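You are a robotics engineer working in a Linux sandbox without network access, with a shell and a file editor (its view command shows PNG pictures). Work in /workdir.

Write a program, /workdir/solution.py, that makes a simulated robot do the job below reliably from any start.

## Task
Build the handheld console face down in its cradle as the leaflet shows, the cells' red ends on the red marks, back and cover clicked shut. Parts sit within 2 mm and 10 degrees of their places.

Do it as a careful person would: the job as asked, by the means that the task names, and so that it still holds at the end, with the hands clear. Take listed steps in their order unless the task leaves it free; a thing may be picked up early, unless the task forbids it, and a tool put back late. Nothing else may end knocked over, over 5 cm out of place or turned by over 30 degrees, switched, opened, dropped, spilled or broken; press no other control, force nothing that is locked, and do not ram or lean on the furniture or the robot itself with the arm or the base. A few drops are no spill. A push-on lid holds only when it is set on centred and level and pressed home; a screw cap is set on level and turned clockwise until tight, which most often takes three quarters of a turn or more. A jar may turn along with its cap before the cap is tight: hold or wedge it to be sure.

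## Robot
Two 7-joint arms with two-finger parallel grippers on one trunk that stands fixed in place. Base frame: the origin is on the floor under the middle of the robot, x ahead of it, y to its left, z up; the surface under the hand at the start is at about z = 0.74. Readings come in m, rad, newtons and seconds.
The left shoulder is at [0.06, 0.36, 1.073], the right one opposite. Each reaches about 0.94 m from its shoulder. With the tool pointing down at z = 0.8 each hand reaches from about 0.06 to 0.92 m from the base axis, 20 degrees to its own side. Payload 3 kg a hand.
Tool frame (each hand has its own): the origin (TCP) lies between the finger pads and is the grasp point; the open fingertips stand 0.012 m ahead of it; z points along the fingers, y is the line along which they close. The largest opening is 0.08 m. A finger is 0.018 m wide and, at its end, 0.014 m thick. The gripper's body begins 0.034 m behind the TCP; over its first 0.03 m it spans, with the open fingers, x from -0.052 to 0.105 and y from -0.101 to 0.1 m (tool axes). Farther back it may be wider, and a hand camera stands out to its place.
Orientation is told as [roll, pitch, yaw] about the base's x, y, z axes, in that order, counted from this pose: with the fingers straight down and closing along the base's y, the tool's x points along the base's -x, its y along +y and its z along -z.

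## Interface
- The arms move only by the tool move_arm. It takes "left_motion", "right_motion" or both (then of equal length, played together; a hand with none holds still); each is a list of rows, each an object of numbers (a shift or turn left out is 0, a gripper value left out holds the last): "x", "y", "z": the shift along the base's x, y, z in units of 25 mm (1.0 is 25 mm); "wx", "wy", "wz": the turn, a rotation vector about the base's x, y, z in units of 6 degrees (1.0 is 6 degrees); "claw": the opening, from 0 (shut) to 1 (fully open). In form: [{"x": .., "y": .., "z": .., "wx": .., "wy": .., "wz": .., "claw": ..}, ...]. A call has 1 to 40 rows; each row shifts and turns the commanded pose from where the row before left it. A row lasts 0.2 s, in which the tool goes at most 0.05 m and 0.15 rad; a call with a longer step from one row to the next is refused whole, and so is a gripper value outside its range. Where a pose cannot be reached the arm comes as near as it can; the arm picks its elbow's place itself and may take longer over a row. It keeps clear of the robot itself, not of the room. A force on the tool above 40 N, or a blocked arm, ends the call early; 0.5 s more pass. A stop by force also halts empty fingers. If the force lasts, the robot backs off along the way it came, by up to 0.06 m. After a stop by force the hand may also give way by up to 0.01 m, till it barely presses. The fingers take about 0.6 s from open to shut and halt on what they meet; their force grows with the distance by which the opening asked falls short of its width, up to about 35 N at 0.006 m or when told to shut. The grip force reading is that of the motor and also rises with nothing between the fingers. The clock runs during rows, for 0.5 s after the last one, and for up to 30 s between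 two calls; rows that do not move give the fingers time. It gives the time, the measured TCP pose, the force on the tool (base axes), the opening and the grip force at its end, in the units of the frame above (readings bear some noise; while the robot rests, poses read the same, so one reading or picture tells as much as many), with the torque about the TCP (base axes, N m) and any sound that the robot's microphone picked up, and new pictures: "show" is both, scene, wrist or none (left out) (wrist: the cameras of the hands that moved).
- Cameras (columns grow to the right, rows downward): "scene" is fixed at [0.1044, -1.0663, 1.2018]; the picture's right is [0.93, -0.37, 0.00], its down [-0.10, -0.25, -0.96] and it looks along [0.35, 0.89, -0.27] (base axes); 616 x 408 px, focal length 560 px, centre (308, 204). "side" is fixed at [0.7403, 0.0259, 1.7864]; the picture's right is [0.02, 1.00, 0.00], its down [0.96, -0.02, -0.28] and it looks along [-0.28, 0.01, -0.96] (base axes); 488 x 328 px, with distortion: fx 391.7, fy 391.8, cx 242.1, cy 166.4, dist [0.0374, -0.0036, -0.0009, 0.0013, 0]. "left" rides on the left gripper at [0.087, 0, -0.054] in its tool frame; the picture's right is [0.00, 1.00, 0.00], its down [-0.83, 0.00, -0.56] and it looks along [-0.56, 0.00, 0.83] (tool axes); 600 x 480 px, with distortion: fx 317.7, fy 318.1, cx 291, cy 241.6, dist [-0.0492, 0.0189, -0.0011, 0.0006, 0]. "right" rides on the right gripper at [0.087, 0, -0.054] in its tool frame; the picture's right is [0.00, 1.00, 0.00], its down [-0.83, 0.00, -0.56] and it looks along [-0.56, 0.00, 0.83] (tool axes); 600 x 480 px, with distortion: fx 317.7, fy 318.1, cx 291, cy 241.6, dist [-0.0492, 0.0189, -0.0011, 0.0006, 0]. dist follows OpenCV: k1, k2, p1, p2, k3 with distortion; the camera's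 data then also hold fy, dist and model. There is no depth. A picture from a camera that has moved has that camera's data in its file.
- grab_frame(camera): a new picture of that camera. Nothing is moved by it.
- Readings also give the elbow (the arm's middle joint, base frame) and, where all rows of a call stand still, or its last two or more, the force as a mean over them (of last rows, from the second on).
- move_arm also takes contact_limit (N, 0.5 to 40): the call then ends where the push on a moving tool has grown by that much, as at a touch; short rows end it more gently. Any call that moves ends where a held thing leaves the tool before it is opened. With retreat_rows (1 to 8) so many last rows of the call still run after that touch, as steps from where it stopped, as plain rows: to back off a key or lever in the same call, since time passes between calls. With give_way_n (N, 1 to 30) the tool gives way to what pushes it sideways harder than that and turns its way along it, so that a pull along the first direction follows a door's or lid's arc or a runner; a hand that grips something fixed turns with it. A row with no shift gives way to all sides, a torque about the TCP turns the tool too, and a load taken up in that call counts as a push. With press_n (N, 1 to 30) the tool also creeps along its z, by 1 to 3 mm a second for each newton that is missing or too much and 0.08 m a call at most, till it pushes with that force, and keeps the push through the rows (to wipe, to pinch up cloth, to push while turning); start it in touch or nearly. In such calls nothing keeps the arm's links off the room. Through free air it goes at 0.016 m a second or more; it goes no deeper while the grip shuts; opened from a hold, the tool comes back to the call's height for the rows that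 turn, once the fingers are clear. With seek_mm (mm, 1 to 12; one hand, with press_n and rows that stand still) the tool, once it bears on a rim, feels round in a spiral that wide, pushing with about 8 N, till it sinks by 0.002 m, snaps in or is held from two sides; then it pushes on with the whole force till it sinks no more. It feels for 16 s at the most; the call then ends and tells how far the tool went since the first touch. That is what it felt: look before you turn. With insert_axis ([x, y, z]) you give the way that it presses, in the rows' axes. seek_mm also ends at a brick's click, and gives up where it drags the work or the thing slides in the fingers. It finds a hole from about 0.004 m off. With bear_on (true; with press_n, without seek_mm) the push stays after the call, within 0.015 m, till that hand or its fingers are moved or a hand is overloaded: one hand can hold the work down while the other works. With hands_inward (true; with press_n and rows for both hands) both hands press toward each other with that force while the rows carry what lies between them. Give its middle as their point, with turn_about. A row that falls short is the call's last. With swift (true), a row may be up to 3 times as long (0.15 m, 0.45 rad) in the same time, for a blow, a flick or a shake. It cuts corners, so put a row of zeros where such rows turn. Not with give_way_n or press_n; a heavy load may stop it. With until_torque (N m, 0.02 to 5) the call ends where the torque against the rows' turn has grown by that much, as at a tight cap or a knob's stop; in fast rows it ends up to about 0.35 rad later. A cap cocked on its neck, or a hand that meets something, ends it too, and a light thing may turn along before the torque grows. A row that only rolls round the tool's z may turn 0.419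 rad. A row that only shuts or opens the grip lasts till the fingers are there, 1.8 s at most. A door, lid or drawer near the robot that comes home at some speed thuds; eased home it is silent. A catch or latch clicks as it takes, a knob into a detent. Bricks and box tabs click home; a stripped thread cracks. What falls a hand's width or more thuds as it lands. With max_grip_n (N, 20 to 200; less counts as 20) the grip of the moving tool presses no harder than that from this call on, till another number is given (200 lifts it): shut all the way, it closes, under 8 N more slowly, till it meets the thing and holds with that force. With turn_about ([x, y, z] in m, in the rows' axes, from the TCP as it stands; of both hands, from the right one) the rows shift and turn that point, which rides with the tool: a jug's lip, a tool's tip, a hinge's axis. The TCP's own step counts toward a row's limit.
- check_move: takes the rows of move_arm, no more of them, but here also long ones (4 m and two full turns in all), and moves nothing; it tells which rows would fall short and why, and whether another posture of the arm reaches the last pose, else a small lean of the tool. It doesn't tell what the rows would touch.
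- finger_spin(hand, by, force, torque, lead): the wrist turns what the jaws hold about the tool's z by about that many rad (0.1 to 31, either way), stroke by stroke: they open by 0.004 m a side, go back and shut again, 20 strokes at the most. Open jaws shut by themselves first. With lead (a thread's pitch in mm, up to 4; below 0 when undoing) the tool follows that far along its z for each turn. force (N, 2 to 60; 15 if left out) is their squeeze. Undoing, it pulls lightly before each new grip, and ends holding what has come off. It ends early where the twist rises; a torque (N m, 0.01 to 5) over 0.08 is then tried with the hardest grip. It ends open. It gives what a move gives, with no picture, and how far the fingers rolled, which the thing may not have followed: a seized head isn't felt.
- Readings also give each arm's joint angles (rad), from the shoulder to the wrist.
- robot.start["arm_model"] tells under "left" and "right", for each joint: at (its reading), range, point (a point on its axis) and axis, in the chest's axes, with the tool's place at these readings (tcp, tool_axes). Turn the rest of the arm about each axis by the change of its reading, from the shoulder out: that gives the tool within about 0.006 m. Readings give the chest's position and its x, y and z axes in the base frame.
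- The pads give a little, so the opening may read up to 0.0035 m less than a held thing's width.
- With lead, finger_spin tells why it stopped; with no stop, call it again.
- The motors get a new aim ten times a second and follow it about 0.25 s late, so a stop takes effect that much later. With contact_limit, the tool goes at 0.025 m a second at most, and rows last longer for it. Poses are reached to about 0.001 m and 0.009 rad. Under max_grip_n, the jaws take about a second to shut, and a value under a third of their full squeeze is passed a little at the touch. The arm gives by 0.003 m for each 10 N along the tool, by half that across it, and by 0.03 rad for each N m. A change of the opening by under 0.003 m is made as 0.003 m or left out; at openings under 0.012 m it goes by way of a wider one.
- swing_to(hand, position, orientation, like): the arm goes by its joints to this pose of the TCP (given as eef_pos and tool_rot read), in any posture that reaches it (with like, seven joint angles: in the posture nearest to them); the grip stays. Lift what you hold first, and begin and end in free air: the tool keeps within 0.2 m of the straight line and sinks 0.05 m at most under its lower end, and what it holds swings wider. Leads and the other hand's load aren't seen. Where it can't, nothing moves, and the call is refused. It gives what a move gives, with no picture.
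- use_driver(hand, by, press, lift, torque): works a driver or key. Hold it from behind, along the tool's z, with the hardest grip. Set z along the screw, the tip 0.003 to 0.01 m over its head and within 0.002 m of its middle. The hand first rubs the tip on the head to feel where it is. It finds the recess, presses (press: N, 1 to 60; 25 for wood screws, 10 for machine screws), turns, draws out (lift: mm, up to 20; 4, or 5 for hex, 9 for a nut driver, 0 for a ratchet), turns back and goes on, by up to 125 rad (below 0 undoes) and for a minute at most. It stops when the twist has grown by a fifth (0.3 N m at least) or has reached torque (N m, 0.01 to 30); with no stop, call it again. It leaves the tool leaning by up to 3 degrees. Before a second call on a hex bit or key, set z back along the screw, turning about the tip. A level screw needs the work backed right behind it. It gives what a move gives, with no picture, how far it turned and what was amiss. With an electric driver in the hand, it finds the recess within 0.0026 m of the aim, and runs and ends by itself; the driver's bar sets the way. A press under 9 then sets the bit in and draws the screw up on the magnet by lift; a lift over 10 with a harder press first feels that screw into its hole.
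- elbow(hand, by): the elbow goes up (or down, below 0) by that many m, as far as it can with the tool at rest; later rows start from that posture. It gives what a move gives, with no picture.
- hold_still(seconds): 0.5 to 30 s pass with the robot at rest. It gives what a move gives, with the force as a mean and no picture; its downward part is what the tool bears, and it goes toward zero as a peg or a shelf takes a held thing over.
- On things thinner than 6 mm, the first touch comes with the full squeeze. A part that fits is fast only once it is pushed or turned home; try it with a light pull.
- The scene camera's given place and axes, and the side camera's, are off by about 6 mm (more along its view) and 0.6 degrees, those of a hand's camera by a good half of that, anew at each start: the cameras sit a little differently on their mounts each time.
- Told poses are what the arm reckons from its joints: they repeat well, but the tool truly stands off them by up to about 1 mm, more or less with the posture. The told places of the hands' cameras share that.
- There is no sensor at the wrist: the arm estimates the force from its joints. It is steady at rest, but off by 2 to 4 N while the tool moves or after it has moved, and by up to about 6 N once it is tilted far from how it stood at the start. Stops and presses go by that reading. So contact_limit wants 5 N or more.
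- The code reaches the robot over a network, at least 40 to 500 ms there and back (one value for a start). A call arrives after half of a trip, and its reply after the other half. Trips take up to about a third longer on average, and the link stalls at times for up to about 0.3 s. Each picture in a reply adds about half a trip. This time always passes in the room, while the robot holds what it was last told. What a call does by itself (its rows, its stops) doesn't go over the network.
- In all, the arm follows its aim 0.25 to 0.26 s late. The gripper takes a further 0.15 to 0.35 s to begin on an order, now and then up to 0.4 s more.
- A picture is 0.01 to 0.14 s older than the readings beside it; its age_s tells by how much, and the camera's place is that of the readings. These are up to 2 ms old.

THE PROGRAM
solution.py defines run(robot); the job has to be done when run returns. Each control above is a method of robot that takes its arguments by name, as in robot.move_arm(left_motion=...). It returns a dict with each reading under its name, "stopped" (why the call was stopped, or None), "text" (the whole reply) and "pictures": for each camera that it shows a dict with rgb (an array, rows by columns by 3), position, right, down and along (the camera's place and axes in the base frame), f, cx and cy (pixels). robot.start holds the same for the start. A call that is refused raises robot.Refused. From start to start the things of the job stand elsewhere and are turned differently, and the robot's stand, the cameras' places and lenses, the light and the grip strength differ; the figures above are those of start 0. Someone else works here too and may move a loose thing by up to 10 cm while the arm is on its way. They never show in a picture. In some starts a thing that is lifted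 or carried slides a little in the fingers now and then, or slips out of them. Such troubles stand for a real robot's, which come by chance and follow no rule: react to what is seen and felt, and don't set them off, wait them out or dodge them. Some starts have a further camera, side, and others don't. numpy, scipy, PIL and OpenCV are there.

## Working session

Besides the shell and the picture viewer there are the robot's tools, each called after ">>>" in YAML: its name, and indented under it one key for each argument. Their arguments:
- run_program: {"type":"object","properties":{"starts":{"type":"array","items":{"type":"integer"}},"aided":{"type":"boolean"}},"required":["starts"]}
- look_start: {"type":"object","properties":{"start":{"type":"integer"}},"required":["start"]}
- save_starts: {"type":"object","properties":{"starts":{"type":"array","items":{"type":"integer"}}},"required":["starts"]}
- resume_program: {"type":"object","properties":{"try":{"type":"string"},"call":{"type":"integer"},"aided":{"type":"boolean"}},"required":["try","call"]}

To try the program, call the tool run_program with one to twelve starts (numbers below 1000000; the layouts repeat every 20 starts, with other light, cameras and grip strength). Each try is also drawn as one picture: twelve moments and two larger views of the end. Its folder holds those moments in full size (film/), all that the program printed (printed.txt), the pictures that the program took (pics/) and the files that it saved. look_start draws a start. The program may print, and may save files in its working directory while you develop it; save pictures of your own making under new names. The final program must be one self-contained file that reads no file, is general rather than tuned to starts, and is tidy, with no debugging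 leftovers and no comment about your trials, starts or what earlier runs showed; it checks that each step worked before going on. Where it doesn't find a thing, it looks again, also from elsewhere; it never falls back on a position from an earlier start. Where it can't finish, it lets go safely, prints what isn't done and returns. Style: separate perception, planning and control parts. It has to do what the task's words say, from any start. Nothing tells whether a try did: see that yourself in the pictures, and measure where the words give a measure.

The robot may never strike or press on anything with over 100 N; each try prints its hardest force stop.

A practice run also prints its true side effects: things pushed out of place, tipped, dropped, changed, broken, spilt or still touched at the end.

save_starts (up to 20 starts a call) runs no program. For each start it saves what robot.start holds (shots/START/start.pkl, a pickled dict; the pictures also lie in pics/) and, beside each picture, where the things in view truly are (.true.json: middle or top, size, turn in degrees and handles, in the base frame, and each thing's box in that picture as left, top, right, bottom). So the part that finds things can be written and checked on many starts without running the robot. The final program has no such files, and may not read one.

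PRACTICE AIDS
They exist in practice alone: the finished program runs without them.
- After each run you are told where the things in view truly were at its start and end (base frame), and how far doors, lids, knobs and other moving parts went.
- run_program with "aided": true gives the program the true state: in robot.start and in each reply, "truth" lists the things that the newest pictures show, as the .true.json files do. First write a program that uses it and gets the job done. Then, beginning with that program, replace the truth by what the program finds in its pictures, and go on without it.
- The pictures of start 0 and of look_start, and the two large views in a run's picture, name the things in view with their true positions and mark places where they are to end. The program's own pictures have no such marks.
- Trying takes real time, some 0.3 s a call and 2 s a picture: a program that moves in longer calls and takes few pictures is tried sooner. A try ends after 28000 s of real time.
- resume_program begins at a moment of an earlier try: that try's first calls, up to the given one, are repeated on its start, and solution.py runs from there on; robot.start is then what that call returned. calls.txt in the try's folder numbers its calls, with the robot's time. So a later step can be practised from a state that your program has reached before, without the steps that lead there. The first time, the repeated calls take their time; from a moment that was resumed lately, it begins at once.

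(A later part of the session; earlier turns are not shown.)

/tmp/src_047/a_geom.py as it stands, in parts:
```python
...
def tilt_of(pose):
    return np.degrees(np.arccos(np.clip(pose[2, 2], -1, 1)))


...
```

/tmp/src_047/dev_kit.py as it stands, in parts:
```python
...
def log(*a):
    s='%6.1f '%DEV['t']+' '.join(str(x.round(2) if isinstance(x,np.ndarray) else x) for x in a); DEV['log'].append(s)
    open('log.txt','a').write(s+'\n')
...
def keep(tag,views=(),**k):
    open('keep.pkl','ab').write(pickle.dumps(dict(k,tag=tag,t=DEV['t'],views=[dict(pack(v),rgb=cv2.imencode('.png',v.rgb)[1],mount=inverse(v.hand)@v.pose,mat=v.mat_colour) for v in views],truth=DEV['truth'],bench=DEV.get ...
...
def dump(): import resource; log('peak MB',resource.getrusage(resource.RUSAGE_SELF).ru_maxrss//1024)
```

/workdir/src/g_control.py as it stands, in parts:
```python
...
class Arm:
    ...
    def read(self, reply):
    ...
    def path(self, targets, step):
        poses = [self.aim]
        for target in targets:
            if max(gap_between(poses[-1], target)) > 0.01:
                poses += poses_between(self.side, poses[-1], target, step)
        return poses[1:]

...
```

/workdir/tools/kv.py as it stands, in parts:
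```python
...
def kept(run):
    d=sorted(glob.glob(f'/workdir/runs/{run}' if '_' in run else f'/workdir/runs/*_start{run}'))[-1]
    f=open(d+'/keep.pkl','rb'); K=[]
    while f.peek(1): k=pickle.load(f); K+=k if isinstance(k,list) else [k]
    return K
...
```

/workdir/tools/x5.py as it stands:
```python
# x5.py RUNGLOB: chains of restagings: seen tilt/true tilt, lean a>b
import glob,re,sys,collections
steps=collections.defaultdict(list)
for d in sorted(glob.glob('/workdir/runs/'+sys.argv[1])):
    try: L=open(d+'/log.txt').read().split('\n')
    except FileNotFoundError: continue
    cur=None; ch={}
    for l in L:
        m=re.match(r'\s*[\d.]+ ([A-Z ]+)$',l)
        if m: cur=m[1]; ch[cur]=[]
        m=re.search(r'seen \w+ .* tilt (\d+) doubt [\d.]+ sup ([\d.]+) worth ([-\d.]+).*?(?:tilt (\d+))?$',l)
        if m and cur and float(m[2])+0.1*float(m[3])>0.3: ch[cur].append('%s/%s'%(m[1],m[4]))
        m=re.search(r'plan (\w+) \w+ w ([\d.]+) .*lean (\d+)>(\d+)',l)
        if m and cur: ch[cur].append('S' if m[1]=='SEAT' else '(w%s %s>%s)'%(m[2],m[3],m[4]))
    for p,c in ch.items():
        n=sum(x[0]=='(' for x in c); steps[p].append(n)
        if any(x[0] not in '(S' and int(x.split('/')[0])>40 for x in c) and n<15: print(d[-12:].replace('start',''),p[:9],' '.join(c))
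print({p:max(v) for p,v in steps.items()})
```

```bash
cd /workdir; cp -r src /tmp/src_053; python3 tools/x5.py '05*'; python3 tools/x5.py '04*' | cut -c1-260; sed -n 1,215p src/a_geom.py
```

```text
053_143 BLUE KEY 78/77 72/77 (w13 30>42) 0/0 S
053_143 START KEY 74/74 (w32 20>48) 0/0 S
053_144 START KEY 90/74 77/74 90/74
053_146 LEFT SHOU 180/180 (w31 48>30) 90/90 (w31 36>30) 0/0 S
053_146 LOUDSPEAK 124/113 (w18 28>48) 0/0 S
053_147 START KEY 88/74 74/74 (w32 14>48) 0/0 S
053_150 RIGHT SHO 93/90 (w26 51>30) 180/180 (w31 48>30) 94/90 (w31 28>42) 0/0 S
053_151 START KEY 71/74 (w32 11>48) 0/0 S
053_155 LEFT SHOU 92/90 (w10 2>0) 92/90 (w10 2>0) 90/90 (w9.0 18>18) 93/90 (w10 7>6) 90/90 (w26 36>42) 0/0 S
053_157 LEFT SHOU 90/90 (w31 18>48) 0/0 S
053_161 LOUDSPEAK 180/180 (w18 12>36) 180/180 (w18 36>48) 180/180 (w18 24>48) 180/180 (w18 24>36) 115/114 (w18 32>42) 0/0 S
{'BLUE KEY': 1, 'RED KEY': 0, 'CROSS KEY': 1, 'LEFT SHOULDER KEY': 5, 'RIGHT SHOULDER KEY': 3, 'START KEY STRIP': 1, 'LOUDSPEAKER': 18, 'SCREEN': 1, 'TEAL PAD': 1, 'PURPLE PAD': 0, 'CIRCUIT BOARD': 1, 'BACK SHELL': 1, 'NEAR CELL': 0, 'FAR CELL': 0, 'COVER': 2}
/043_78 CROSS KEY 64/65 (w28 46>18) 0/0 S 0/0 S 180/180 (w7.7 12>12) 180/180 (w22.6 30>54) 0/0 S
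/043_78 LEFT SHOU 91/90 (w10 15>0) 96/90 (w31 48>30) 0/0 S
/043_78 LOUDSPEAK 114/113 (w18 48>30) 0/0 S
/043_86 RIGHT SHO 180/180 (w31 48>30) 90/90 (w31 30>42) 0/0 S 0/0 S
/043_86 LOUDSPEAK 114/113 (w18 24>48) 0/0 S
/043_87 RIGHT SHO 0/0 (w31 0>0) 0/0 90/0 0/0 S
/043_87 START KEY 90/74 76/74 77/74 (w32 11>48) 0/0 S
/043_88 CROSS KEY 51/51 (w28 51>0) 0/0 S 0/0 S
/043_88 RIGHT SHO 180/180 (w31 24>48) 90/90 (w31 54>24) 180/180 (w31 24>36) 90/90 (w31 36>30) 180/180 (w9 54>36) 90/90 (w31 12>42) 0/0 S 0/0 S
/043_88 START KEY 77/74 (w1.3 15>15) 77/74 (w32 29>36) 0/0 S
/043_89 RIGHT SHO 54/54 (w9 38>18) 0/0 S
/043_90 RIGHT SHO 90/90 (w26 18>30) 90/90 (w26 48>30) 0/0 S
/043_91 START KEY 73/74 (w32 13>48) 0/0 S
/043_98 CROSS KEY 64/65 (w28 52>12) 0/0 S
/043_98 RIGHT SHO 91/90 (w10 17>0) 90/90 (w31 30>42) 0/0 S
/043_98 LOUDSPEAK 115/113 (w18 49>30) 0/0 S
046_101 LOUDSPEAK 175/180 (w18 19>48) 117/114 (w18 27>42) 0/0 S
046_103 BLUE KEY 76/77 (w13 22>48) 0/0 S
046_103 START KEY 74/74 (w32 20>48) 0/0 S
/046_92 RIGHT SHO 91/90 (w26 25>42) 0/0 S
/046_94 START KEY 75/74 (w32 45>30) 0/0 S
/046_95 LEFT SHOU 92/90 (w10 2>0) 90/90 (w26 36>42) 0/0 S
/046_97 RIGHT SHO 93/90 (w31 15>48) 0/0 S
/046_99 COVER 20/20 (w44 20>0) 0/0 S (w64 49>60) 180/180 (w64 36>60) 180/180 (w64 54>42) 180/180 (w64 48>36) 90/90 (w64 42>48) 0/0 S
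047_106 LEFT SHOU 176/180 (w31 28>48) 90/90 (w31 36>30) 0/0 S
047_106 LOUDSPEAK 114/113 (w18 30>42) 0/0 S
047_107 START KEY 90/74 73/74 (w32 19>48) 0/0 S
047_108 CROSS KEY 51/51 (w28 51>0) 51/51 (w28 33>18) 0/0 S
047_108 RIGHT SHO 180/180 (w26 24>48) 90/90 (w26 36>42) 90/90 (w26 24>42) 0/0 S
047_108 START KEY 77/74 (w1.3 14>14) 73/74 (w32 19>48) 0/0 S
047_109 RIGHT SHO 54/54 (w9 38>18) 0/0 S 0/0 S
047_110 RIGHT SHO 93/90 (w26 51>30) 180/180 (w31 48>30) 92/90 (w31 38>30) 0/0 S
047_111 START KEY 72/74 (w32 12>48) 74/74 (w32 50>24) 0/0 S
047_112 RIGHT SHO 91/90 (w26 25>48) 0/0 S
047_114 START KEY 77/74 (w32 47>30) 0/0 S 90/74 (w32 12>54) 0/0 S
047_115 RED KEY 0/0 S 42/43
047_115 LEFT SHOU 90/90 (w10 0>0) 90/90 (w26 30>42) 92/90 (w26 32>42) 180/180 (w31 48>30) 90/90 (w31 30>30) 0/0 S
049_121 LOUDSPEAK 180/180 (w18 12>48) 115/113 (w18 25>48) 0/0 S
049_129 LEFT SHOU 0/0 S 90/0 (w31 30>42) 96/90 (w26 36>30) 90/90 (w26 36>12) 90/90 (w26 6>42) 90/90 (w26 30>42) 180/180 (w31 24>48) 90/90 (w31 30>6) 90/90 (w31 12>12) 90/90 (w31 30>30) 0/0 S
049_129 RIGHT SHO 53/53 (w9 36>18) 0/0 S
049_130 RIGHT SHO 90/90 (w26 18>48) 180/180 (w31 48>30) 90/90 (w31 30>24) 180/180 (w31 24>42) 90/90 (w31 18>24) 90/90 (w31 30>42) 180/180 (w31 24>30) 90/90 (w26 18>12) 91/90 (w26 49>30) 0/0 S
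049_131 LEFT SHOU 0/0 (w31 0>0) 90/90 (w10 0>0) 92/90 (w31 44>30) 0/0 S
049_131 START KEY 72/74 (w32 12>48) 0/0 S
049_132 LEFT SHOU 92/90 (w26 20>48) 101/90 (w31 23>42) 180/180 (w31 48>30) 90/90 (w31 18>24) 90/90 (w31 30>42) 0/0 S
049_134 START KEY 75/74 (w32 45>30) 0/0 S
049_135 RIGHT SHO 90/90 (w10 0>0) 90/90 (w26 30>42) 0/0 S
049_137 RIGHT SHO 93/90 (w31 15>48) 0/0 S
049_138 CROSS KEY 64/65 (w28 52>12) 0/0 S
049_138 RIGHT SHO 89/90 (w10 17>0) 90/90 (w31 48>24) 90/90 (w31 36>30) 0/0 S
049_138 LOUDSPEAK 116/113 (w18 32>42) 0/0 S
{'BLUE KEY': 1, 'RED KEY': 1, 'CROSS KEY': 3, 'LEFT SHOULDER KEY': 9, 'RIGHT SHOULDER KEY': 9, 'START KEY STRIP': 2, 'LOUDSPEAKER': 2, 'SCREEN': 1, 'TEAL PAD': 1, 'PURPLE PAD': 1, 'CIRCUIT BOARD': 1, 'BACK SHELL': 1, 'NEAR CELL': 3, 'FAR CELL': 2, 'COVER': 6, 
from collections import namedtuple
from copy import copy
from functools import cached_property, lru_cache
from itertools import islice, product

import cv2
import numpy as np
from scipy.spatial import ConvexHull
from scipy.spatial.transform import Rotation

# ======================================================================
# Geometry. Lengths are in mm, angles in degrees, poses are 4 x 4 matrices.
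# ======================================================================

EX, EY, EZ = np.eye(3)


def unit(v):
    return v / np.linalg.norm(v, axis=-1, keepdims=True)


def frame(position=(0, 0, 0), axes=np.eye(3)):
    pose = np.eye(4)
    pose[:3, :3], pose[:3, 3] = axes, position
    return pose


def turn(axis, degrees):
    return frame(axes=Rotation.from_rotvec(np.radians(degrees) * np.asarray(axis, float)).as_matrix())


def level(x, y, z, yaw=0.0):
    return frame((x, y, z)) @ turn(EZ, yaw)


def inverse(pose):
    return frame(-pose[:3, :3].T @ pose[:3, 3], pose[:3, :3].T)


def carry(pose, points):
    return np.asarray(points, float) @ pose[:3, :3].T + pose[:3, 3]


def shifted(pose, by):
    return frame(pose[:3, 3] + by, pose[:3, :3])


def nudged(pose, twist):
    """The pose shifted by twist[:3] and turned about its own origin by twist[3:] (rad)."""
    return frame(pose[:3, 3] + twist[:3], Rotation.from_rotvec(twist[3:]).as_matrix() @ pose[:3, :3])


def twist_between(a, b):
    return np.r_[b[:3, 3] - a[:3, 3], Rotation.from_matrix(b[:3, :3] @ a[:3, :3].T).as_rotvec()]


def gap_between(a, b):
    """Distance and angle from one pose to another."""
    twist = twist_between(a, b)
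    return np.linalg.norm(twist[:3]), np.degrees(np.linalg.norm(twist[3:]))


def yaw_of(pose):
    return np.degrees(np.arctan2(pose[1, 0] - pose[0, 1], pose[0, 0] + pose[1, 1]))


def tilt_of(pose):
    return np.degrees(np.arccos(np.clip(pose[2, 2], -1, 1)))


def wrap(degrees):
    return (degrees + 180) % 360 - 180


class Solid:
    """A box, or a cylinder round its z. Its role is 'body', 'hole' or 'print'."""

    def __init__(self, pose, half, is_round=False, role='body'):
        self.pose, self.half, self.is_round, self.role = pose, np.array(half, float), is_round, role

    def moved(self, pose):
        return Solid(pose @ self.pose, self.half, self.is_round, self.role)

    def distance(self, points):
        """Signed distance of points from the surface, below zero inside."""
        p = (points - self.pose[:3, 3]) @ self.pose[:3, :3]
        if self.is_round:
            q = np.stack([np.hypot(p[..., 0], p[..., 1]) - self.half[0], abs(p[..., 2]) - self.half[2]], -1)
        else:
            q = abs(p) - self.half
        return np.linalg.norm(np.maximum(q, 0), axis=-1) + np.minimum(q.max(-1), 0)

    def pierce(self, starts, rays, margin):
        """How far along each ray it enters and leaves the solid, grown by the margin."""
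        starts = (starts - self.pose[:3, 3]) @ self.pose[:3, :3]
        rays = rays @ self.pose[:3, :3] + 1e-7
        half = self.half + margin
        a, b = (-half - starts) / rays, (half - starts) / rays
        enter, leave = np.minimum(a, b).max(-1), np.maximum(a, b).min(-1)
        if self.is_round:
            starts, rays = starts[..., :2], rays[..., :2]
            square = (rays ** 2).sum(-1)
            middle = -(rays * starts).sum(-1) / square
            root = np.sqrt(np.maximum(middle ** 2 - ((starts ** 2).sum(-1) - half[0] ** 2) / square, 0))
            enter, leave = np.maximum(enter, middle - root), np.minimum(leave, middle + root)
        return enter, leave

    def hides(self, points, eye, margin=-0.08):
        """Which of the points have this solid between themselves and the eye."""
        enter, leave = self.pierce(eye, points - eye, margin)
        return (enter < leave) & (enter < 1) & (leave > 0)

    def edges(self, step):
        """Points along the edges, each with the normals of the two faces that meet there."""
        rows = []
        ends = (-1, 1) if self.role == 'body' else (1,)
        if self.is_round:
            count = max(12, int(2 * np.pi * self.half[0] / step))
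            angle = np.arange(count) * 2 * np.pi / count
            out = np.c_[np.cos(angle), np.sin(angle), 0 * angle]
            for s in ends:
                rows.append(np.stack([out * self.half[0] + s * self.half[2] * EZ, out, 0 * out + s * EZ], 1))
        else:
            axes = np.eye(3)
            for i, j, k in ((0, 1, 2), (1, 0, 2), (2, 0, 1))[:3 if self.role == 'body' else 2]:
                count = max(1, int(round(2 * self.half[i] / step)))
                line = ((np.arange(count) + 0.5) * 2 / count - 1)[:, None] * self.half[i] * axes[i]
                for sj in (-1, 1):
                    for sk in ends if k == 2 else (-1, 1):
                        a, b = sj * axes[j], sk * axes[k]
                        rows.append(np.stack([line + (a + b) * self.half, 0 * line + a, 0 * line + b], 1))
        rows = np.concatenate(rows) @ self.pose[:3, :3].T
        return rows[:, 0] + self.pose[:3, 3], rows[:, 1], rows[:, 2]

    def limbs(self, eye, step):
        """The two outline lines of a cylinder's side, as points and tangents."""
        e = (eye - self.pose[:3, 3]) @ self.pose[:3, :3]
        spread = np.arccos(min(1.0, self.half[0] / max(np.hypot(e[0], e[1]), 1e-6)))
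        count = max(1, int(round(2 * self.half[2] / step)))
        line = ((np.arange(count) + 0.5) * 2 / count - 1)[:, None] * self.half[2] * EZ
        angles = np.arctan2(e[1], e[0]) + np.array([-spread, spread])
        points = np.concatenate([line + self.half[0] * np.array([np.cos(a), np.sin(a), 0]) for a in angles])
        return carry(self.pose, points), np.tile(self.pose[:3, 2], (len(points), 1))

    def skin(self, step):
        """Points spread over the surface."""
        grid = np.stack(np.meshgrid(*[np.linspace(-h, h, int(2 * h / step) + 2) for h in self.half]), -1)
        points = grid.reshape(-1, 3)
        points = points[(abs(points) > self.half - 1e-6).any(1)]
        if self.is_round:
            points[:, :2] *= (abs(points[:, :2]).max(1) / (np.hypot(*points[:, :2].T) + 1e-9))[:, None]
        return carry(self.pose, points)


def box(x, y, z, role='body'):
    """A box from its ranges; a single number r stands for (-r, r)."""
    low, high = np.array([sorted(r) if np.ndim(r) else (-r, r) for r in (x, y, z)], float).T
    return Solid(frame((low + high) / 2), (high - low) / 2, role=role)


def disc(x, y, radius, z, role='body'):
    return Solid(frame((x, y, (z[0] + z[1]) / 2)), (radius, radius, abs(z[1] - z[0]) / 2), True, role)


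def rounded_block(x, y, height, radius):
    """The solids of a block whose upper and upright edges are rounded."""
    x, y, z = x - radius, y - radius, height - radius
    solids = [box(x + radius, y, (0, z)), box(x, y + radius, (0, z)), box(x, y, (0, height))]
    for s in (-1, 1):
        solids += [disc(s * x, -z, radius, (-y, y)).moved(turn(EX, -90)), disc(-z, s * y, radius, (-x, x)).moved(turn(EY, 90)),
                   disc(s * x, y, radius, (0, z)), disc(s * x, -y, radius, (0, z))]
    return solids


class Shape:
    """A rigid thing made of solids, with the points on its edges that a camera can follow."""

    def __init__(self, solids, step=1.0):
        self.solids, self.step = solids, step
        self.bodies = [s for s in solids if s.role == 'body']
        points, tangents = [], []
        for solid in solids:
            p, a, b = solid.edges(step)
            filled = sum(self.contains(p + 0.1 * (i * a + j * b)).astype(int) for i in (-1, 1) for j in (-1, 1))
            real = filled == 2 if solid.role == 'print' else filled % 2 == 1
            points.append(p[real])
            tangents.append(np.cross(a, b)[real])
        self.points, self.tangents = np.concatenate(points), np.concatenate(tangents)
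        self.skin = np.concatenate([s.skin(2 * step) for s in self.bodies])
        self.hull = self.skin[ConvexHull(self.skin).vertices]
        self.radius = np.linalg.norm(self.hull - (self.hull.min(0) + self.hull.max(0)) / 2, axis=1).max()

    def contains(self, points):
        inside = np.any([s.distance(points) < 0 for s in self.bodies], 0)
        for solid in self.solids:
            if solid.role == 'hole':
                inside &= solid.distance(points) > 0
        return inside

    def placed(self, pose):
        return [s.moved(pose) for s in self.bodies]

    def squeezed(self, direction, share):
        """The shape with a share of its size along one of its axes."""
        scale = 1 - (1 - share) * np.round(direction) ** 2
        return Shape([Solid(frame(s.pose[:3, 3] * scale), s.half * (1 if s.is_round else scale), s.is_round, s.role)
                      for s in self.solids], self.step)

    def seen_edges(self, eye):
        """The edge points and tangents that an eye (in the shape's axes) sees."""
        limbs = [s.limbs(eye, self.step) for s in self.bodies if s.is_round]
        points = np.concatenate([self.points] + [p for p, _ in limbs])
        tangents = np.concatenate([self.tangents] + [t for _, t in limbs])
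        seen = ~np.any([s.hides(points, eye) for s in self.bodies], 0)
        return points[seen], tangents[seen]
```

```bash
cd /workdir; cat src/g_control.py
```

```text
from f_plan import *

# ======================================================================
# Control: the arms.
# ======================================================================

GRIP_FORCE, TOUCH_FORCE, HARDEST_PRESS = 20, 7, 29


class Setback(Exception):
    """A step did not go as planned; it may be tried again."""


class DeadEnd(Exception):
    """The job cannot go on."""


def rows_through(start, poses):
    twists = (twist_between(a, b) for a, b in zip([start] + poses, poses))
    return [dict(zip(('x', 'y', 'z', 'wx', 'wy', 'wz'), np.r_[t[:3] / 25, np.degrees(t[3:]) / 6].tolist())) for t in twists]


class Arm:
    """One arm with its gripper and camera. `aim` is where its last order should bring the hand."""

    def __init__(self, robot, side):
        self.robot, self.side = robot, side
        self.offset, self.mount, self.mat_colour, self.clicks = np.zeros(3), LENS, None, 0
        self.read(robot.start)
        self.aim, self.easy_posture = self.pose, self.joints
        self.random = np.random.default_rng(0)

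    def order(self, control, **arguments):
        try:
            self.read(control(**arguments))
        except self.robot.Refused as refusal:
            self.aim = self.pose
            raise Setback(str(refusal)) from refusal

    def read(self, reply):
        self.reply = reply
        axes = Rotation.from_euler('xyz', reply[self.side + '_tool_rot']).as_matrix()
        self.pose = frame(1000 * np.array(reply[self.side + '_eef_pos']) + self.offset, axes) @ DOWN
        self.opening = 1000 * reply[self.side + '_gripper_width']
        self.force, self.joints = np.array(reply[self.side + '_force']), list(reply[self.side + '_joint angles'])
        self.clicks += any(word in str(reply.get('heard')) for word in ('snap', 'click'))
        heard(self, reply)  #dev

    def correct(self, by):
        """Adds a shift to all readings of the hand's place."""
        self.offset, self.pose, self.aim = self.offset + by, shifted(self.pose, by), shifted(self.aim, by)

    def view(self):
        """A picture from where the hand stands."""
        if self.side not in self.reply['pictures']:
            self.play([{}], look=True)
        picture = self.reply['pictures'][self.side]
        axes = Rotation.from_matrix(np.array([picture['right'], picture['down'], picture['along']]).T).as_matrix()
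        return View(picture, frame(self.pose[:3, 3], axes @ LENS[:3, :3].T), self.opening, self.mount, self.mat_colour)

    def play(self, rows, look=False, **options):
        """Runs the rows, and tells whether they ran to their end."""
        for first in range(0, len(rows), 40):
            show = 'wrist' if look and first + 40 >= len(rows) else 'none'
            self.order(self.robot.move_arm, **{self.side + '_motion': rows[first:first + 40]}, show=show, **options)
            if self.reply['stopped']:
                self.aim = self.pose
                return False
        return True

    def path(self, targets, step):
        poses = [self.aim]
        for target in targets:
            if max(gap_between(poses[-1], target)) > 0.01:
                poses += poses_between(self.side, poses[-1], target, step)
        return poses[1:]

    def can_follow(self, targets):
        """Whether the arm could go through the targets without falling short."""
        step = 60
        while len(self.path(targets, step)) > 40:
            step *= 1.3
        rows = rows_through(self.aim, self.path(targets, step))
        return 'fall short' not in self.robot.check_move(**{self.side + '_motion': rows})['text']

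    def move(self, *targets, step=40.0, opening=None, rest=1, look=False, gain=0.5, **options):
        """Goes through the targets in straight lines, at step mm a row; tells whether it arrived."""
        rows = rows_through(self.aim, self.path(targets, step)) + [{} for _ in range(rest)] or [{}]
        if opening is not None:
            rows[0]['claw'] = min(1.0, opening / FULL_OPENING)
        self.aim = targets[-1]
        if not self.play(rows, look, **options):
            return False
        distance, angle = gap_between(self.aim, self.pose)
        arrived = distance < 4 and angle < 2
        self.aim = nudged(self.aim, (gain if arrived else 1.0) * twist_between(self.aim, self.pose))
        if not arrived: log('   SHORT', self.side, self.pose[:3, 3], tw(targets[-1], self.pose), round(swing(self.side, targets[-1])), self.reply[self.side + '_joint angles'])  #dev
        return arrived

    def has_lost(self, width):
        """Whether a thing of this width is gone from between the fingers."""
        return 'left the tool' in (self.reply['stopped'] or '') or self.opening < width - 4.5

    def is_wound_up(self):
        """Whether the upper arm has rolled so far that it nears its stop."""
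        return abs(self.joints[2]) > 1.6

    def unwind(self, pose):
        """Swings to a pose in free air, in the posture that the arm began in."""
        log('   UNWIND', self.joints)  #dev
        self.order(self.robot.swing_to, hand=self.side, position=((pose[:3, 3] - self.offset) / 1000).tolist(),
                   orientation=Rotation.from_matrix((pose @ DOWN)[:3, :3]).as_euler('xyz').tolist(), like=self.easy_posture)
        self.aim = self.pose
        log('   to', self.joints, tw(pose, self.pose))  #dev

    def rise(self, by, step=8.0, **options):
        return self.move(shifted(self.aim, by * EZ), step=step, **options)

    def bear_down(self, by):
        """Orders the hand deeper into what it rests on, which the arm's give turns into a push; gives that push."""
        self.aim = shifted(self.aim, -by * EZ)
        self.play([{'z': -by / 3 / 25}] * 3 + [{}] * 2)
        return self.force[2]

    def settle(self, target, point, slop):
        """Lands on the target till a point of the hand is within the slop (across, up) of its place, or the hand bears."""
        free = self.force[2]
        for count in range(14):
            miss = carry(self.pose, point) - carry(target, point)
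            close = max(np.hypot(*miss[:2]) / slop[0], abs(miss[2]) / slop[1]) < 1 + max(0, count - 6) / 8
            if close or miss[2] > 0 and self.force[2] > free + TOUCH_FORCE:
                break
            dither = np.r_[0, 0, 0, np.radians(self.random.uniform(-0.25, 0.25, 2)), 0]
            if not self.move(shifted(target, 2 * EZ), nudged(target, dither), gain=max(0.3, 1 / (count + 2))):
                raise Setback('the hand was stopped')
        log('   settle', count, miss, tw(target, self.pose)[3:], '%.1f' % (self.force[2] - free), 'BEARS' * (not close))  #dev

    def grip(self, opening, look=False, **options):
        return self.play([{'claw': min(1.0, opening / FULL_OPENING)}, {}, {}], look, **options)

    def let_go(self, opening):
        """Opens the fingers and rises; fingers that have come to rest round something else are freed of that first."""
        self.grip(opening)
        if self.opening > opening + 1.5:
            self.grip(self.opening + 5)
        self.rise(20)


class Crew:
    """Both arms at the bench. One works while the other is parked."""

    def __init__(self, robot, table_height):
        self.arms = {side: Arm(robot, side) for side in SHOULDER}
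        self.arm = self.arms['left']
        self.bench = Bench(level(640, 0, table_height - TABLE))

    def use(self, side):
        if side != self.arm.side:
            self.park()
            self.arm = self.arms[side]
        return self.arm

    def sides(self):
        """The working arm's side, then the other's."""
        return sorted(self.arms, key=lambda side: side != self.arm.side)

    def persist(self, step, tries, goal):
        """Repeats a step till it tells that it is done. After a setback the hand rises clear."""
        reason = 'it did not come right'
        for _ in range(tries):
            try:
                if step():
                    return
            except Setback as setback:
                log('  SETBACK', setback)  #dev
                print(f'Trying to {goal}: {setback}.')
                reason = setback
                self.arm.rise(20)
        raise DeadEnd(f'could not {goal}: {reason}')

    def park(self):
        pose = hand_pose((*PARKING[self.arm.side], self.bench.cradle[2, 3] + 240))
        self.travel(pose)
        if self.arm.is_wound_up():
            self.arm.unwind(pose)

    def stand_clear(self):
        try:
            self.park()
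        except Setback as setback:
            print(f'The {self.arm.side} hand is not parked: {setback}.')

    def site(self, solids=()):
        return Site(self.bench.fixed() + self.bench.boxes + list(solids))

    def route(self, start, end, opening=FULL_OPENING, load=NO_LOAD, solids=()):
        """The way between two poses; a long one stays above anything that may have been put on the board."""
        far = np.linalg.norm((start - end)[:2, 3]) > 80 or gap_between(start, end)[1] > 15
        site = self.site(list(solids) + self.bench.placed([box(1500, 1500, (TABLE, 16))]) * bool(far))
        return site.route(self.arm.side, start, end, opening, load)

    def travel(self, pose, solids=(), look=False):
        self.arm.move(*self.route(self.arm.aim, pose, solids=solids), opening=FULL_OPENING, look=look)
        if self.arm.reply['stopped']:
            raise Setback('the hand met something on its way')

    def go(self, pose, solids=(), look=False):
        """Takes the empty hand to a pose, or as near as it comes; the solids are further things in its way."""
        if self.arm.is_wound_up():
            self.park()
        self.travel(pose, solids, look)

    def view_from(self, pose, solids=()):
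        self.go(pose, solids, look=True)
        return self.arm.view()

    def viewpoints(self, target, distance, count, spread=0.0):
        """Poses that show the target, for the working arm if it has good ones, or else for the other."""
        site = self.site()
        options = {side: viewpoints(side, site, arm.aim, target, distance, count, spread) for side, arm in self.arms.items()}

        def worth(side):
            poses = options[side]
            return len(poses) and len(poses) - 3 * (poses[0] @ LENS)[2, 2] + 0.3 * (side == self.arm.side)

        return options[self.use(max(options, key=worth)).side]
```

```bash
cd /workdir; sed -n '/START KEY/,$p' runs/053_start144/log.txt | cut -c1-220 | head -50; ls runs/053_start144 | head -30; cat src/dev_kit.py; cat tools/w10.py
```

```text
 427.9 START KEY STRIP
 443.6   seen right [  17.4 -103.9   -2.8] tilt 90 doubt 0.47 sup 0.34 worth 0.98 n3 TRUE [-0.3  1.   0.8] tilt 74
 452.0   nothing at [ -34.21 -513.75  -13.  ]
 461.6   seen right [  66.8 -339.1   -2.6] tilt 119 doubt 0.99 sup 0.13 worth -2.10 n3 TRUE [-46.2 242.1   3. ] tilt 74
 489.7   leaflet 0.0 219.0
 516.6   seen left [  17.5 -103.3   -3.7] tilt 77 doubt 0.46 sup 0.38 worth 0.52 n6 TRUE [-0.4  0.5  0.5] tilt 74
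 541.3   nothing at [ -3.61 -24.13  14.7 ]
 550.2   nothing at [  85.13 -164.13    1.  ]
 575.9   leaflet 0.5 219.5
 604.0   seen right [  17.4 -103.8   -3.2] tilt 90 doubt 0.37 sup 0.31 worth 0.22 n7 TRUE [-0.5  0.9  1.2] tilt 74
 630.0   nothing at [ 16.47 -98.84   1.  ]
 652.0   seen right [  66.1 -342.7   -7.6] tilt 70 doubt 0.99 sup 0.11 worth -2.61 n6 TRUE [-49.6 249.4   4. ] tilt 74
 658.5   nothing at [ -34.18 -514.24  -13.  ]
 685.5   leaflet 0.0 219.0
 690.0 peak MB 237
calls.txt
film
film.png
joints.txt
keep.pkl
log.txt
pics
printed.txt
solution.py
state0.pkl
state1.pkl
state2.pkl
state3.pkl
state4.pkl
state5.pkl
from i_job import *
import pickle
np.set_printoptions(precision=2,suppress=True,linewidth=170)
def tw(a,b): return (twist_between(a,b)*[1,1,1,57.3,57.3,57.3]).round(2)
def said(r): return [l for l in r['text'].split('\n') if not any(l.startswith(p) for p in('left','right','chest','t:'))]
def rep(arm,tag,origin=np.zeros(3)):
    print(tag,'t',arm.reply['t'],(arm.pose[:3,3]-origin).round(2),'F',arm.force.round(1),'w %.2f'%arm.opening,arm.reply[arm.side+'_gripper_force'],arm.reply['stopped'] or '',said(arm.reply) or '')
def truth(robot,name): return [t for t in robot.start['truth'] if t['name']==name]
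def draw(view,items,P=None,half=None,size=400,gamma=0.65,blockers=()):
    if P is None: k=size/600; M=np.array([[k,0,0],[0,k,0.]]); sh=(size,int(size*.8))
    else:
        P=np.array(P,float); uv=view.project(P); d=(P-view.eye)@view.pose[:3,2]; k=size/(2*half*view.focal[0]/d); M=np.array([[k,0,size/2-k*uv[0]],[0,k,size/2-k*uv[1]]]); sh=(size,size)
    im=cv2.warpAffine(view.rgb[:,:,::-1].copy(),M,sh,flags=cv2.INTER_CUBIC); im=np.clip(255*(im/230.)**gamma,0,255).astype(np.uint8)
    for shape,pose in items:
        p,t=view.edges_of(shape,pose,blockers); q=view.project(carry(pose,p))@M[:,:2].T+M[:,2]
        for u in q: cv2.circle(im,tuple(int(round(a*8)) for a in u),5,(255,0,255),-1,cv2.LINE_AA,3)
    return im
def label(im,text):
    cv2.putText(im,str(text),(3,14),0,0.45,(255,255,255),3); cv2.putText(im,str(text),(3,14),0,0.45,(0,0,200),1); return im
def grid(ims,cols,name):
    h=max(i.shape[0] for i in ims); w=max(i.shape[1] for i in ims)
    M=np.zeros(((len(ims)+cols-1)//cols*h,cols*w,3),np.uint8)
    for k,i in enumerate(ims): M[k//cols*h:k//cols*h+i.shape[0],k%cols*w:k%cols*w+i.shape[1]]=i
    cv2.imwrite(name if '.' in name else '/workdir/view/'+name+'.png',M)
def pack(v): return dict(rgb=v.rgb,hand=v.hand,opening=v.opening,f=v.focal[0],fy=v.focal[1],cx=v.centre[0],cy=v.centre[1],dist=v.distortion)
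def unpack(d,mount=LENS,mat=None): return View(d,d['hand'],d['opening'],mount,mat)

TINT=dict(mat=(200,170,140),table=(90,130,0),grey=(128,128,128),teal=(255,255,0),blue=(255,0,0),purple=(200,0,160),red=(0,0,255),yellow=(0,220,240),tan=(110,160,200),orange=(0,120,255),green=(0,255,0),black=(0,0,0),white=(255,255,255))
def tinted(v):
    import copy; w=copy.copy(v); w.rgb=np.array([TINT[c][::-1] for c in COLOURS],np.uint8)[v.labels]; return w


DEV=dict(log=[],keep=[],calls=0,truth=[],t=0,start=None)
def log(*a):
    s='%6.1f '%DEV['t']+' '.join(str(x.round(2) if isinstance(x,np.ndarray) else x) for x in a); DEV['log'].append(s)
    open('log.txt','a').write(s+'\n')
def heard(arm,reply):
    DEV['t']=reply['t']; DEV['arm']=arm
    if 'truth' in reply: DEV['truth']=reply['truth']
    extra=[l for l in said(reply) if l.strip() and not l.startswith(('truth','pictures','stops so far'))] if 'text' in reply and reply is not arm.robot.start else []
    open('joints.txt','a').write('%.1f %s %s %s\n'%(reply['t'],arm.side,' '.join(map(str,arm.joints)),' '.join('%.0f'%x for x in (*arm.pose[:3,3],swing(arm.side,arm.pose),tilt_of(arm.pose@DOWN)))))
    if extra: log('     >>',' | '.join(extra)[:260])
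def keep(tag,views=(),**k):
    open('keep.pkl','ab').write(pickle.dumps(dict(k,tag=tag,t=DEV['t'],views=[dict(pack(v),rgb=cv2.imencode('.png',v.rgb)[1],mount=inverse(v.hand)@v.pose,mat=v.mat_colour) for v in views],truth=DEV['truth'],bench=DEV.get('bench') and (DEV['bench'].shell,[p.name for p in DEV['bench'].seated],[(b.pose,b.half) for b in DEV['bench'].boxes],DEV['bench'].cradle))))
TRUE_NAME=dict(blue='round key',red='round key',cross='cross key',left='shoulder key',right='shoulder key',start='start key strip',loudspeaker='loudspeaker',screen='screen module',teal='rubber pad',purple='rubber pad',circuit='circuit board',back='back shell',near='penlight cell',far='penlight cell',cover='cell cover')
def off_truth(part,pose):
    c=carry(pose,part.middle); T=[t for t in DEV['truth'] if t['name']==TRUE_NAME[part.name.split()[0]]]
    if not T: return ''
    t=min(T,key=lambda t:np.linalg.norm(1000*np.array(t['centre'])-c))
    return 'TRUE %s tilt %s'%((1000*np.array(t['centre'])-c).round(1),t.get('tilt'))
def dump(): import resource; log('peak MB',resource.getrusage(resource.RUSAGE_SELF).ru_maxrss//1024)
# regression of all near-console sightings: w10.py [run prefix...]
from w4 import *
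from multiprocessing import Pool
import os
F='/workdir/data/near.pkl'
if len(sys.argv)>1 and sys.argv[1]=='gather':
    D=[]
    for d in sorted(glob.glob('/workdir/runs/02[4-9]*')+glob.glob('/workdir/runs/0[3-9]*')):
        for k in kept(d.split('/')[-1]) if os.path.exists(d+'/keep.pkl') else []:
            if k['tag'] in('seen','lost') and k.get('near') and k['truth']:
                part=KIT[k['part']]; T=[t for t in k['truth'] if t['name']==TRUE_NAME[part.name.split()[0]] and apart(1000*np.array(t['centre']),k['place'])<12+part.shape.radius/2]
                if T and not any(o['run']==d.split('/')[-1] and o['part']==k['part'] and o['truth'][0]['centre']==T[0]['centre'] and n>0 for n,o in enumerate([o for o in D if o['run']==d.split('/')[-1] and o['part']==k['part']])): D.append(dict(k,run=d.split('/')[-1],truth=T))
    pickle.dump(D,open(F,'wb')); print(len(D)); sys.exit()
D=pickle.load(open(F,'rb'))
def one(i):
    k=D[i]; part=KIT[k['part']]; t0=time.time(); g,S=relocate(k,True); T=k['truth'][0]; t=T.get('tilt') or 0
    return i,sum(map(bool,S)),g and (tilt_of(g.pose),t,g.support,g.worth,np.linalg.norm(carry(g.pose,part.middle)-1000*np.array(T['centre'])),time.time()-t0)
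I=[i for i,k in enumerate(D) if eval(sys.argv[1] if len(sys.argv)>1 else '1',dict(k=k,i=i,n=k['part']))]
with Pool(2) as p: R=p.map(one,I,1)
bad=0
for i,n,r in R:
    if r is None or abs(r[0]-r[1])>8 and 'cell' not in D[i]['part'] or r[2]+.1*r[3]<0.47 or r[4]>2.8: bad+=1; print(i,D[i]['run'],D[i]['part'],round(D[i]['t']),n,r and np.round(r,2))
print(len(R),'bad',bad,np.mean([r for _,_,r in R if r],0))
```

```bash
cd /workdir; sed -n '/LOUDSPEAKER/,/SCREEN/p' runs/053_start141/log.txt | grep -E "seen|plan|down|SETB" | cut -c1-200 | head -70
```

```text
 568.0   seen right [ 142.3 -298.8  -11.8] tilt 180 doubt 0.17 sup 0.58 worth 2.97 n3 TRUE [-0.2  0.8 -0. ] tilt 180
 568.0   plan restage right w 18 open 22 lean 18>36 yaw 27>120 drop 0.0 tcp [  2.1  -0.3 -11.3] noboxes tight
 627.7    down [-0.12  0.47  1.35  0.06  0.25  0.16] [1.1 1.2 0.6] entry 1.0 drop 1.0
 638.1   seen right [-118.   -64.4    1.4] tilt 180 doubt 0.12 sup 0.68 worth 4.18 n3 TRUE [-1.8  0.7  0.1] tilt 180
 638.1   plan restage right w 18 open 27 lean 36>48 yaw 37>120 drop 0.0 tcp [ 6.2 -2.6 -7.7]  
 665.4    down [-0.63 -0.27  1.27 -0.15  0.34 -0.01] [ 0.4 -1.4  5.2] entry 0.5 drop 0.0
 676.6   seen right [-114.3  -69.4    1.7] tilt 180 doubt 0.12 sup 0.59 worth 3.40 n3 TRUE [-1.5 -0.3 -0.2] tilt 180
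 687.7   plan restage left w 18 open 27 lean 30>42 yaw -75>-120 drop 0.0 tcp [ 5.3 -2.2 -8.3]  
 718.0    down [ 0.07  0.42  0.1   0.08 -0.15 -0.31] [-1.5  0.   0.6] entry 0.5 drop 0.0
 729.2   seen left [-116.   -52.2    1.8] tilt 180 doubt 0.10 sup 0.61 worth 3.85 n3 TRUE [-0.8  1.4 -0.3] tilt 180
 729.2   plan restage left w 18 open 27 lean 30>12 yaw -47>30 drop 0.0 tcp [ 0.   5.3 -7.7]  
 759.8    down [ 0.59 -1.01  0.32  0.07  0.11 -0.23] [-1.6  0.   0.6] entry 0.5 drop 0.0
 771.1   seen left [-124.2  -53.3    1.8] tilt 180 doubt 0.10 sup 0.64 worth 3.76 n3 TRUE [-0.6  1.6 -0.3] tilt 180
 771.1   plan restage left w 18 open 27 lean 36>48 yaw -1>-120 drop 0.0 tcp [ 6.2 -2.6 -7.7]  
 800.4    down [-0.39 -0.83  0.25 -0.08  0.26  0.22] [-1.   1.   0.2] entry 0.5 drop 0.0
 810.9   seen left [-114.8  -42.2    1.9] tilt 180 doubt 0.10 sup 0.62 worth 3.92 n3 TRUE [-0.9  1.4 -0.3] tilt 180
 818.1   plan restage right w 18 open 27 lean 30>0 yaw 36>15 drop 0.0 tcp [ 5.3  0.  -7.7]  
 839.6    down [-0.2   0.43  0.39  0.08  0.01 -0.15] [0.9 0.2 1.9] entry 0.5 drop 0.0
 851.0   seen right [-123.4  -40.6    1.9] tilt 180 doubt 0.10 sup 0.64 worth 4.03 n3 TRUE [-1.3  0.8 -0.3] tilt 180
 851.0   plan restage right w 18 open 27 lean 30>42 yaw 128>135 drop 0.0 tcp [-2.  -4.9 -7.7]  
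 876.9    down [ 0.33 -0.13 -0.09 -0.12  0.08 -0.04] [ 1.6 -0.7 -0.7] entry 0.5 drop 0.0
 887.6   seen right [-114.2  -45.5    1.2] tilt 180 doubt 0.13 sup 0.70 worth 3.86 n3 TRUE [-1.5  0.7  0.4] tilt 180
 893.8   plan restage left w 18 open 27 lean 18>0 yaw -105>-45 drop 0.0 tcp [ 3.   0.  -7.8]  
 919.1    down [ 0.09 -0.11  0.33  0.26 -0.07 -0.13] [-0.5  0.6  3.4] entry 0.5 drop 0.0
 932.2   seen left [-121.6  -39.     1.8] tilt 180 doubt 0.09 sup 0.64 worth 3.67 n3 TRUE [-1.1  1.2 -0.2] tilt 180
 932.2   plan restage left w 18 open 27 lean 6>0 yaw -115>165 drop 0.0 tcp [-0.  -1.  -8.2]  
 959.0    down [ 0.5  -0.03 -0.45  0.2  -0.05  0.12] [-1.8  0.3  0.5] entry 0.5 drop 0.0
 970.5   seen left [-120.3  -39.8    1.7] tilt 180 doubt 0.09 sup 0.63 worth 3.64 n3 TRUE [-1.5  1.  -0.1] tilt 180
 977.6   plan restage right w 18 open 27 lean 36>24 yaw 33>45 drop 0.0 tcp [ 0.   6.7 -7.7]  
1001.5    down [ 0.37  0.1   0.8  -0.16 -0.04 -0.03] [ 2.3  0.3 -0.2] entry 0.5 drop 0.0
1012.7   seen right [-131.3  -43.     1.5] tilt 180 doubt 0.09 sup 0.65 worth 3.93 n3 TRUE [-1.4  1.2  0. ] tilt 180
1012.7   plan restage right w 18 open 27 lean 30>12 yaw 48>45 drop 0.0 tcp [-0.  -5.3 -7.7]  
1036.2    down [-0.27  0.44  0.32  0.05 -0.24  0.28] [1.2 0.9 0.9] entry 0.5 drop 0.0
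1048.3   seen right [-118.7  -36.6    1.7] tilt 180 doubt 0.12 sup 0.65 worth 3.77 n3 TRUE [-1.   0.8 -0.1] tilt 180
1048.3   plan restage right w 18 open 27 lean 36>48 yaw -36>120 drop 0.0 tcp [-2.6 -6.2 -7.7]  
1087.9    down [-0.41 -0.82 -0.48  0.18 -0.1   0.08] [ 1.6 -0.5  2. ] entry 0.5 drop 0.0
1098.8   seen right [-114.4  -39.7    1.6] tilt 180 doubt 0.13 sup 0.68 worth 4.15 n3 TRUE [-1.4  0.9 -0. ] tilt 180
1098.8   plan restage right w 18 open 27 lean 12>18 yaw 140>120 drop 0.0 tcp [-2.  0. -8.]  
1123.4    down [-0.34 -0.51 -0.52 -0.   -0.04  0.07] [0.2 2.6 0.7] entry 0.5 drop 0.0
1135.5   seen right [-121.6  -38.8    1.9] tilt 180 doubt 0.10 sup 0.63 worth 3.69 n3 TRUE [-1.1  1.  -0.3] tilt 180
1135.5   plan restage right w 18 open 27 lean 30>42 yaw 63>75 drop 0.4 tcp [ 5.4  2.2 -8.7]  
1158.6    down [ 0.81 -0.28  0.84  0.03  0.02  0.03] [ 2.  -0.4 -0.8] entry 1.0 drop 1.0
1169.6   seen right [-120.   -49.6    2. ] tilt 180 doubt 0.11 sup 0.65 worth 3.82 n3 TRUE [-1.8  0.9 -0.4] tilt 180
1176.0   plan restage left w 18 open 27 lean 12>6 yaw -91>-90 drop 0.0 tcp [-2.  0. -8.]  
1195.3    down [-0.42  0.33  0.42  0.02 -0.1  -0.06] [-1.9  0.3  1.5] entry 0.5 drop 0.0
1207.5   seen left [-120.   -51.2    1.6] tilt 180 doubt 0.10 sup 0.63 worth 3.59 n3 TRUE [-0.7  1.4  0. ] tilt 180
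1207.5   plan restage left w 18 open 27 lean 6>0 yaw -130>-120 drop 0.0 tcp [-1.   0.  -8.2]  
1231.8    down [-0.3  -0.32  0.5  -0.05 -0.03 -0.1 ] [-0.1 -0.1  1.5] entry 0.5 drop 0.0
1243.4   seen left [-121.2  -50.2    1.6] tilt 180 doubt 0.11 sup 0.64 worth 3.81 n3 TRUE [-0.6  1.5 -0. ] tilt 180
1243.4   plan restage left w 18 open 27 lean 30>30 yaw -177>-105 drop 0.0 tcp [-5.3  0.  -7.7]  
1274.2    down [ 0.64 -0.46 -0.2   0.07  0.25 -0.08] [-0.2  0.5  1. ] entry 0.5 drop 0.0
1287.0   seen left [-117.3  -45.6    2.9] tilt 115 doubt 0.23 sup 0.53 worth 2.34 n3 TRUE [-1.2  1.3  0.4] tilt 113
1287.0   plan restage left w 18 open 27 lean 49>30 yaw -109>-105 drop 0.0 tcp [  1.3 -10.    6. ]  
1310.6    down [ 0.14 -0.03 -0.2  -0.14 -0.02 -0.01] [-0.5 -0.4  0.9] entry 0.5 drop 0.0
1323.5   seen left [-119.1  -44.3   -5.6] tilt 0 doubt 0.12 sup 0.56 worth 4.89 n3 TRUE [-0.6  0.6 -0.8] tilt 0
1323.5   plan SEAT left w 13.8 open 22.8 lean 0>0 yaw -85>-75 drop 5.7 tcp [ 0.   0.  17.8]  
1346.1    down [0.01 0.04 6.93 0.17 0.05 0.37] [-0.6  0.2 -1. ] entry 7.0 drop 7.0
```

```bash
cd /workdir/tools; cat w4.py; cat > x7.py <<'E'
# shoulder keys seen after a restage: worth of the twins
from w4 import *
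from multiprocessing import Pool
import os
D=[]
for d in sorted(glob.glob('/workdir/runs/04[3-9]*')+glob.glob('/workdir/runs/05*')):
    if not os.path.exists(d+'/keep.pkl'): continue
    L=open(d+'/log.txt').read()
    if 'tilt 90\n' not in L and 'tilt 180\n' not in L: continue
    for k in kept(d.split('/')[-1]):
        if k['tag']=='seen' and 'shoulder' in k['part'] and k['expected'] is not None and not k['near'] and 45<tilt_of(k['pose']):
            D.append(dict(k,run=d.split('/')[-1]))
print(len(D)); pickle.dump(D,open('/workdir/data/sh.pkl','wb'))
E
OMP_NUM_THREADS=1 python3 x7.py
```

```text
# re-locates the kept sightings: w4.py RUN part t0:t1 [near]
from kv import *
def relocate(k,near=None,show=None):
    part=KIT[k['part']]; V=views(k); B=bench_of(k); place=k['place']; near=k.get('near',False) if near is None else near
    top=[s for s in B.spots(V[0],part,near) if apart(s.middle,place)<15+part.shape.radius/2]
    if top: place=min(top,key=lambda s:apart(s.middle,place)).middle
    S=[B.spot_at(v,part,place,near) for v in V]
    g=locate(V,S,part,place,B.blockers(place,part.shape.radius),k.get('expected'),near)[0] if sum(map(bool,S))>0 else None
    if show is not None:
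        for v,s in zip(V,S):
            w=copy(v); w.rgb=v.rgb.copy()
            if s:
                cv2.polylines(w.rgb,[s.outline],True,(0,255,0),1)
                for p in s.outline[s.cut]: w.rgb[p[1],p[0]]=(255,0,0)
            show.append(label(draw(w,[(part.shape,g.pose)] if g else [],place,part.shape.radius*1.15+14,330),'%s %.0f d%.2f'%(k['part'],k['t'],s.doubt if s else -1)))
    return g,S
if __name__=='__main__':
    ims=[]; rng=[float(x) for x in sys.argv[3].split(':')]
    for k in kept(sys.argv[1]):
        if k['tag'] in('seen','lost') and any(p in k['part'] for p in sys.argv[2].split(',')) and rng[0]<=k['t']<=rng[1]:
            t=time.time(); g,S=relocate(k,True if len(sys.argv)>4 else None,ims); DEV['truth']=k['truth']; part=KIT[k['part']]
            print(k['tag'],k['part'],round(k['t']),[round(s.doubt,2) if s else None for s in S],g and ('sup %.2f worth %.2f tilt %.0f'%(g.support,g.worth,tilt_of(g.pose)),round(shift_of(part,min((g.pose@w for w in part.ways),key=lambda p:shift_of(part,p,k['pose'])),k['pose']),1) if 'pose' in k else '',off_truth(part,g.pose)),'%.1fs'%(time.time()-t))
    if ims: grid(ims[:16],4,'kv')
49
```

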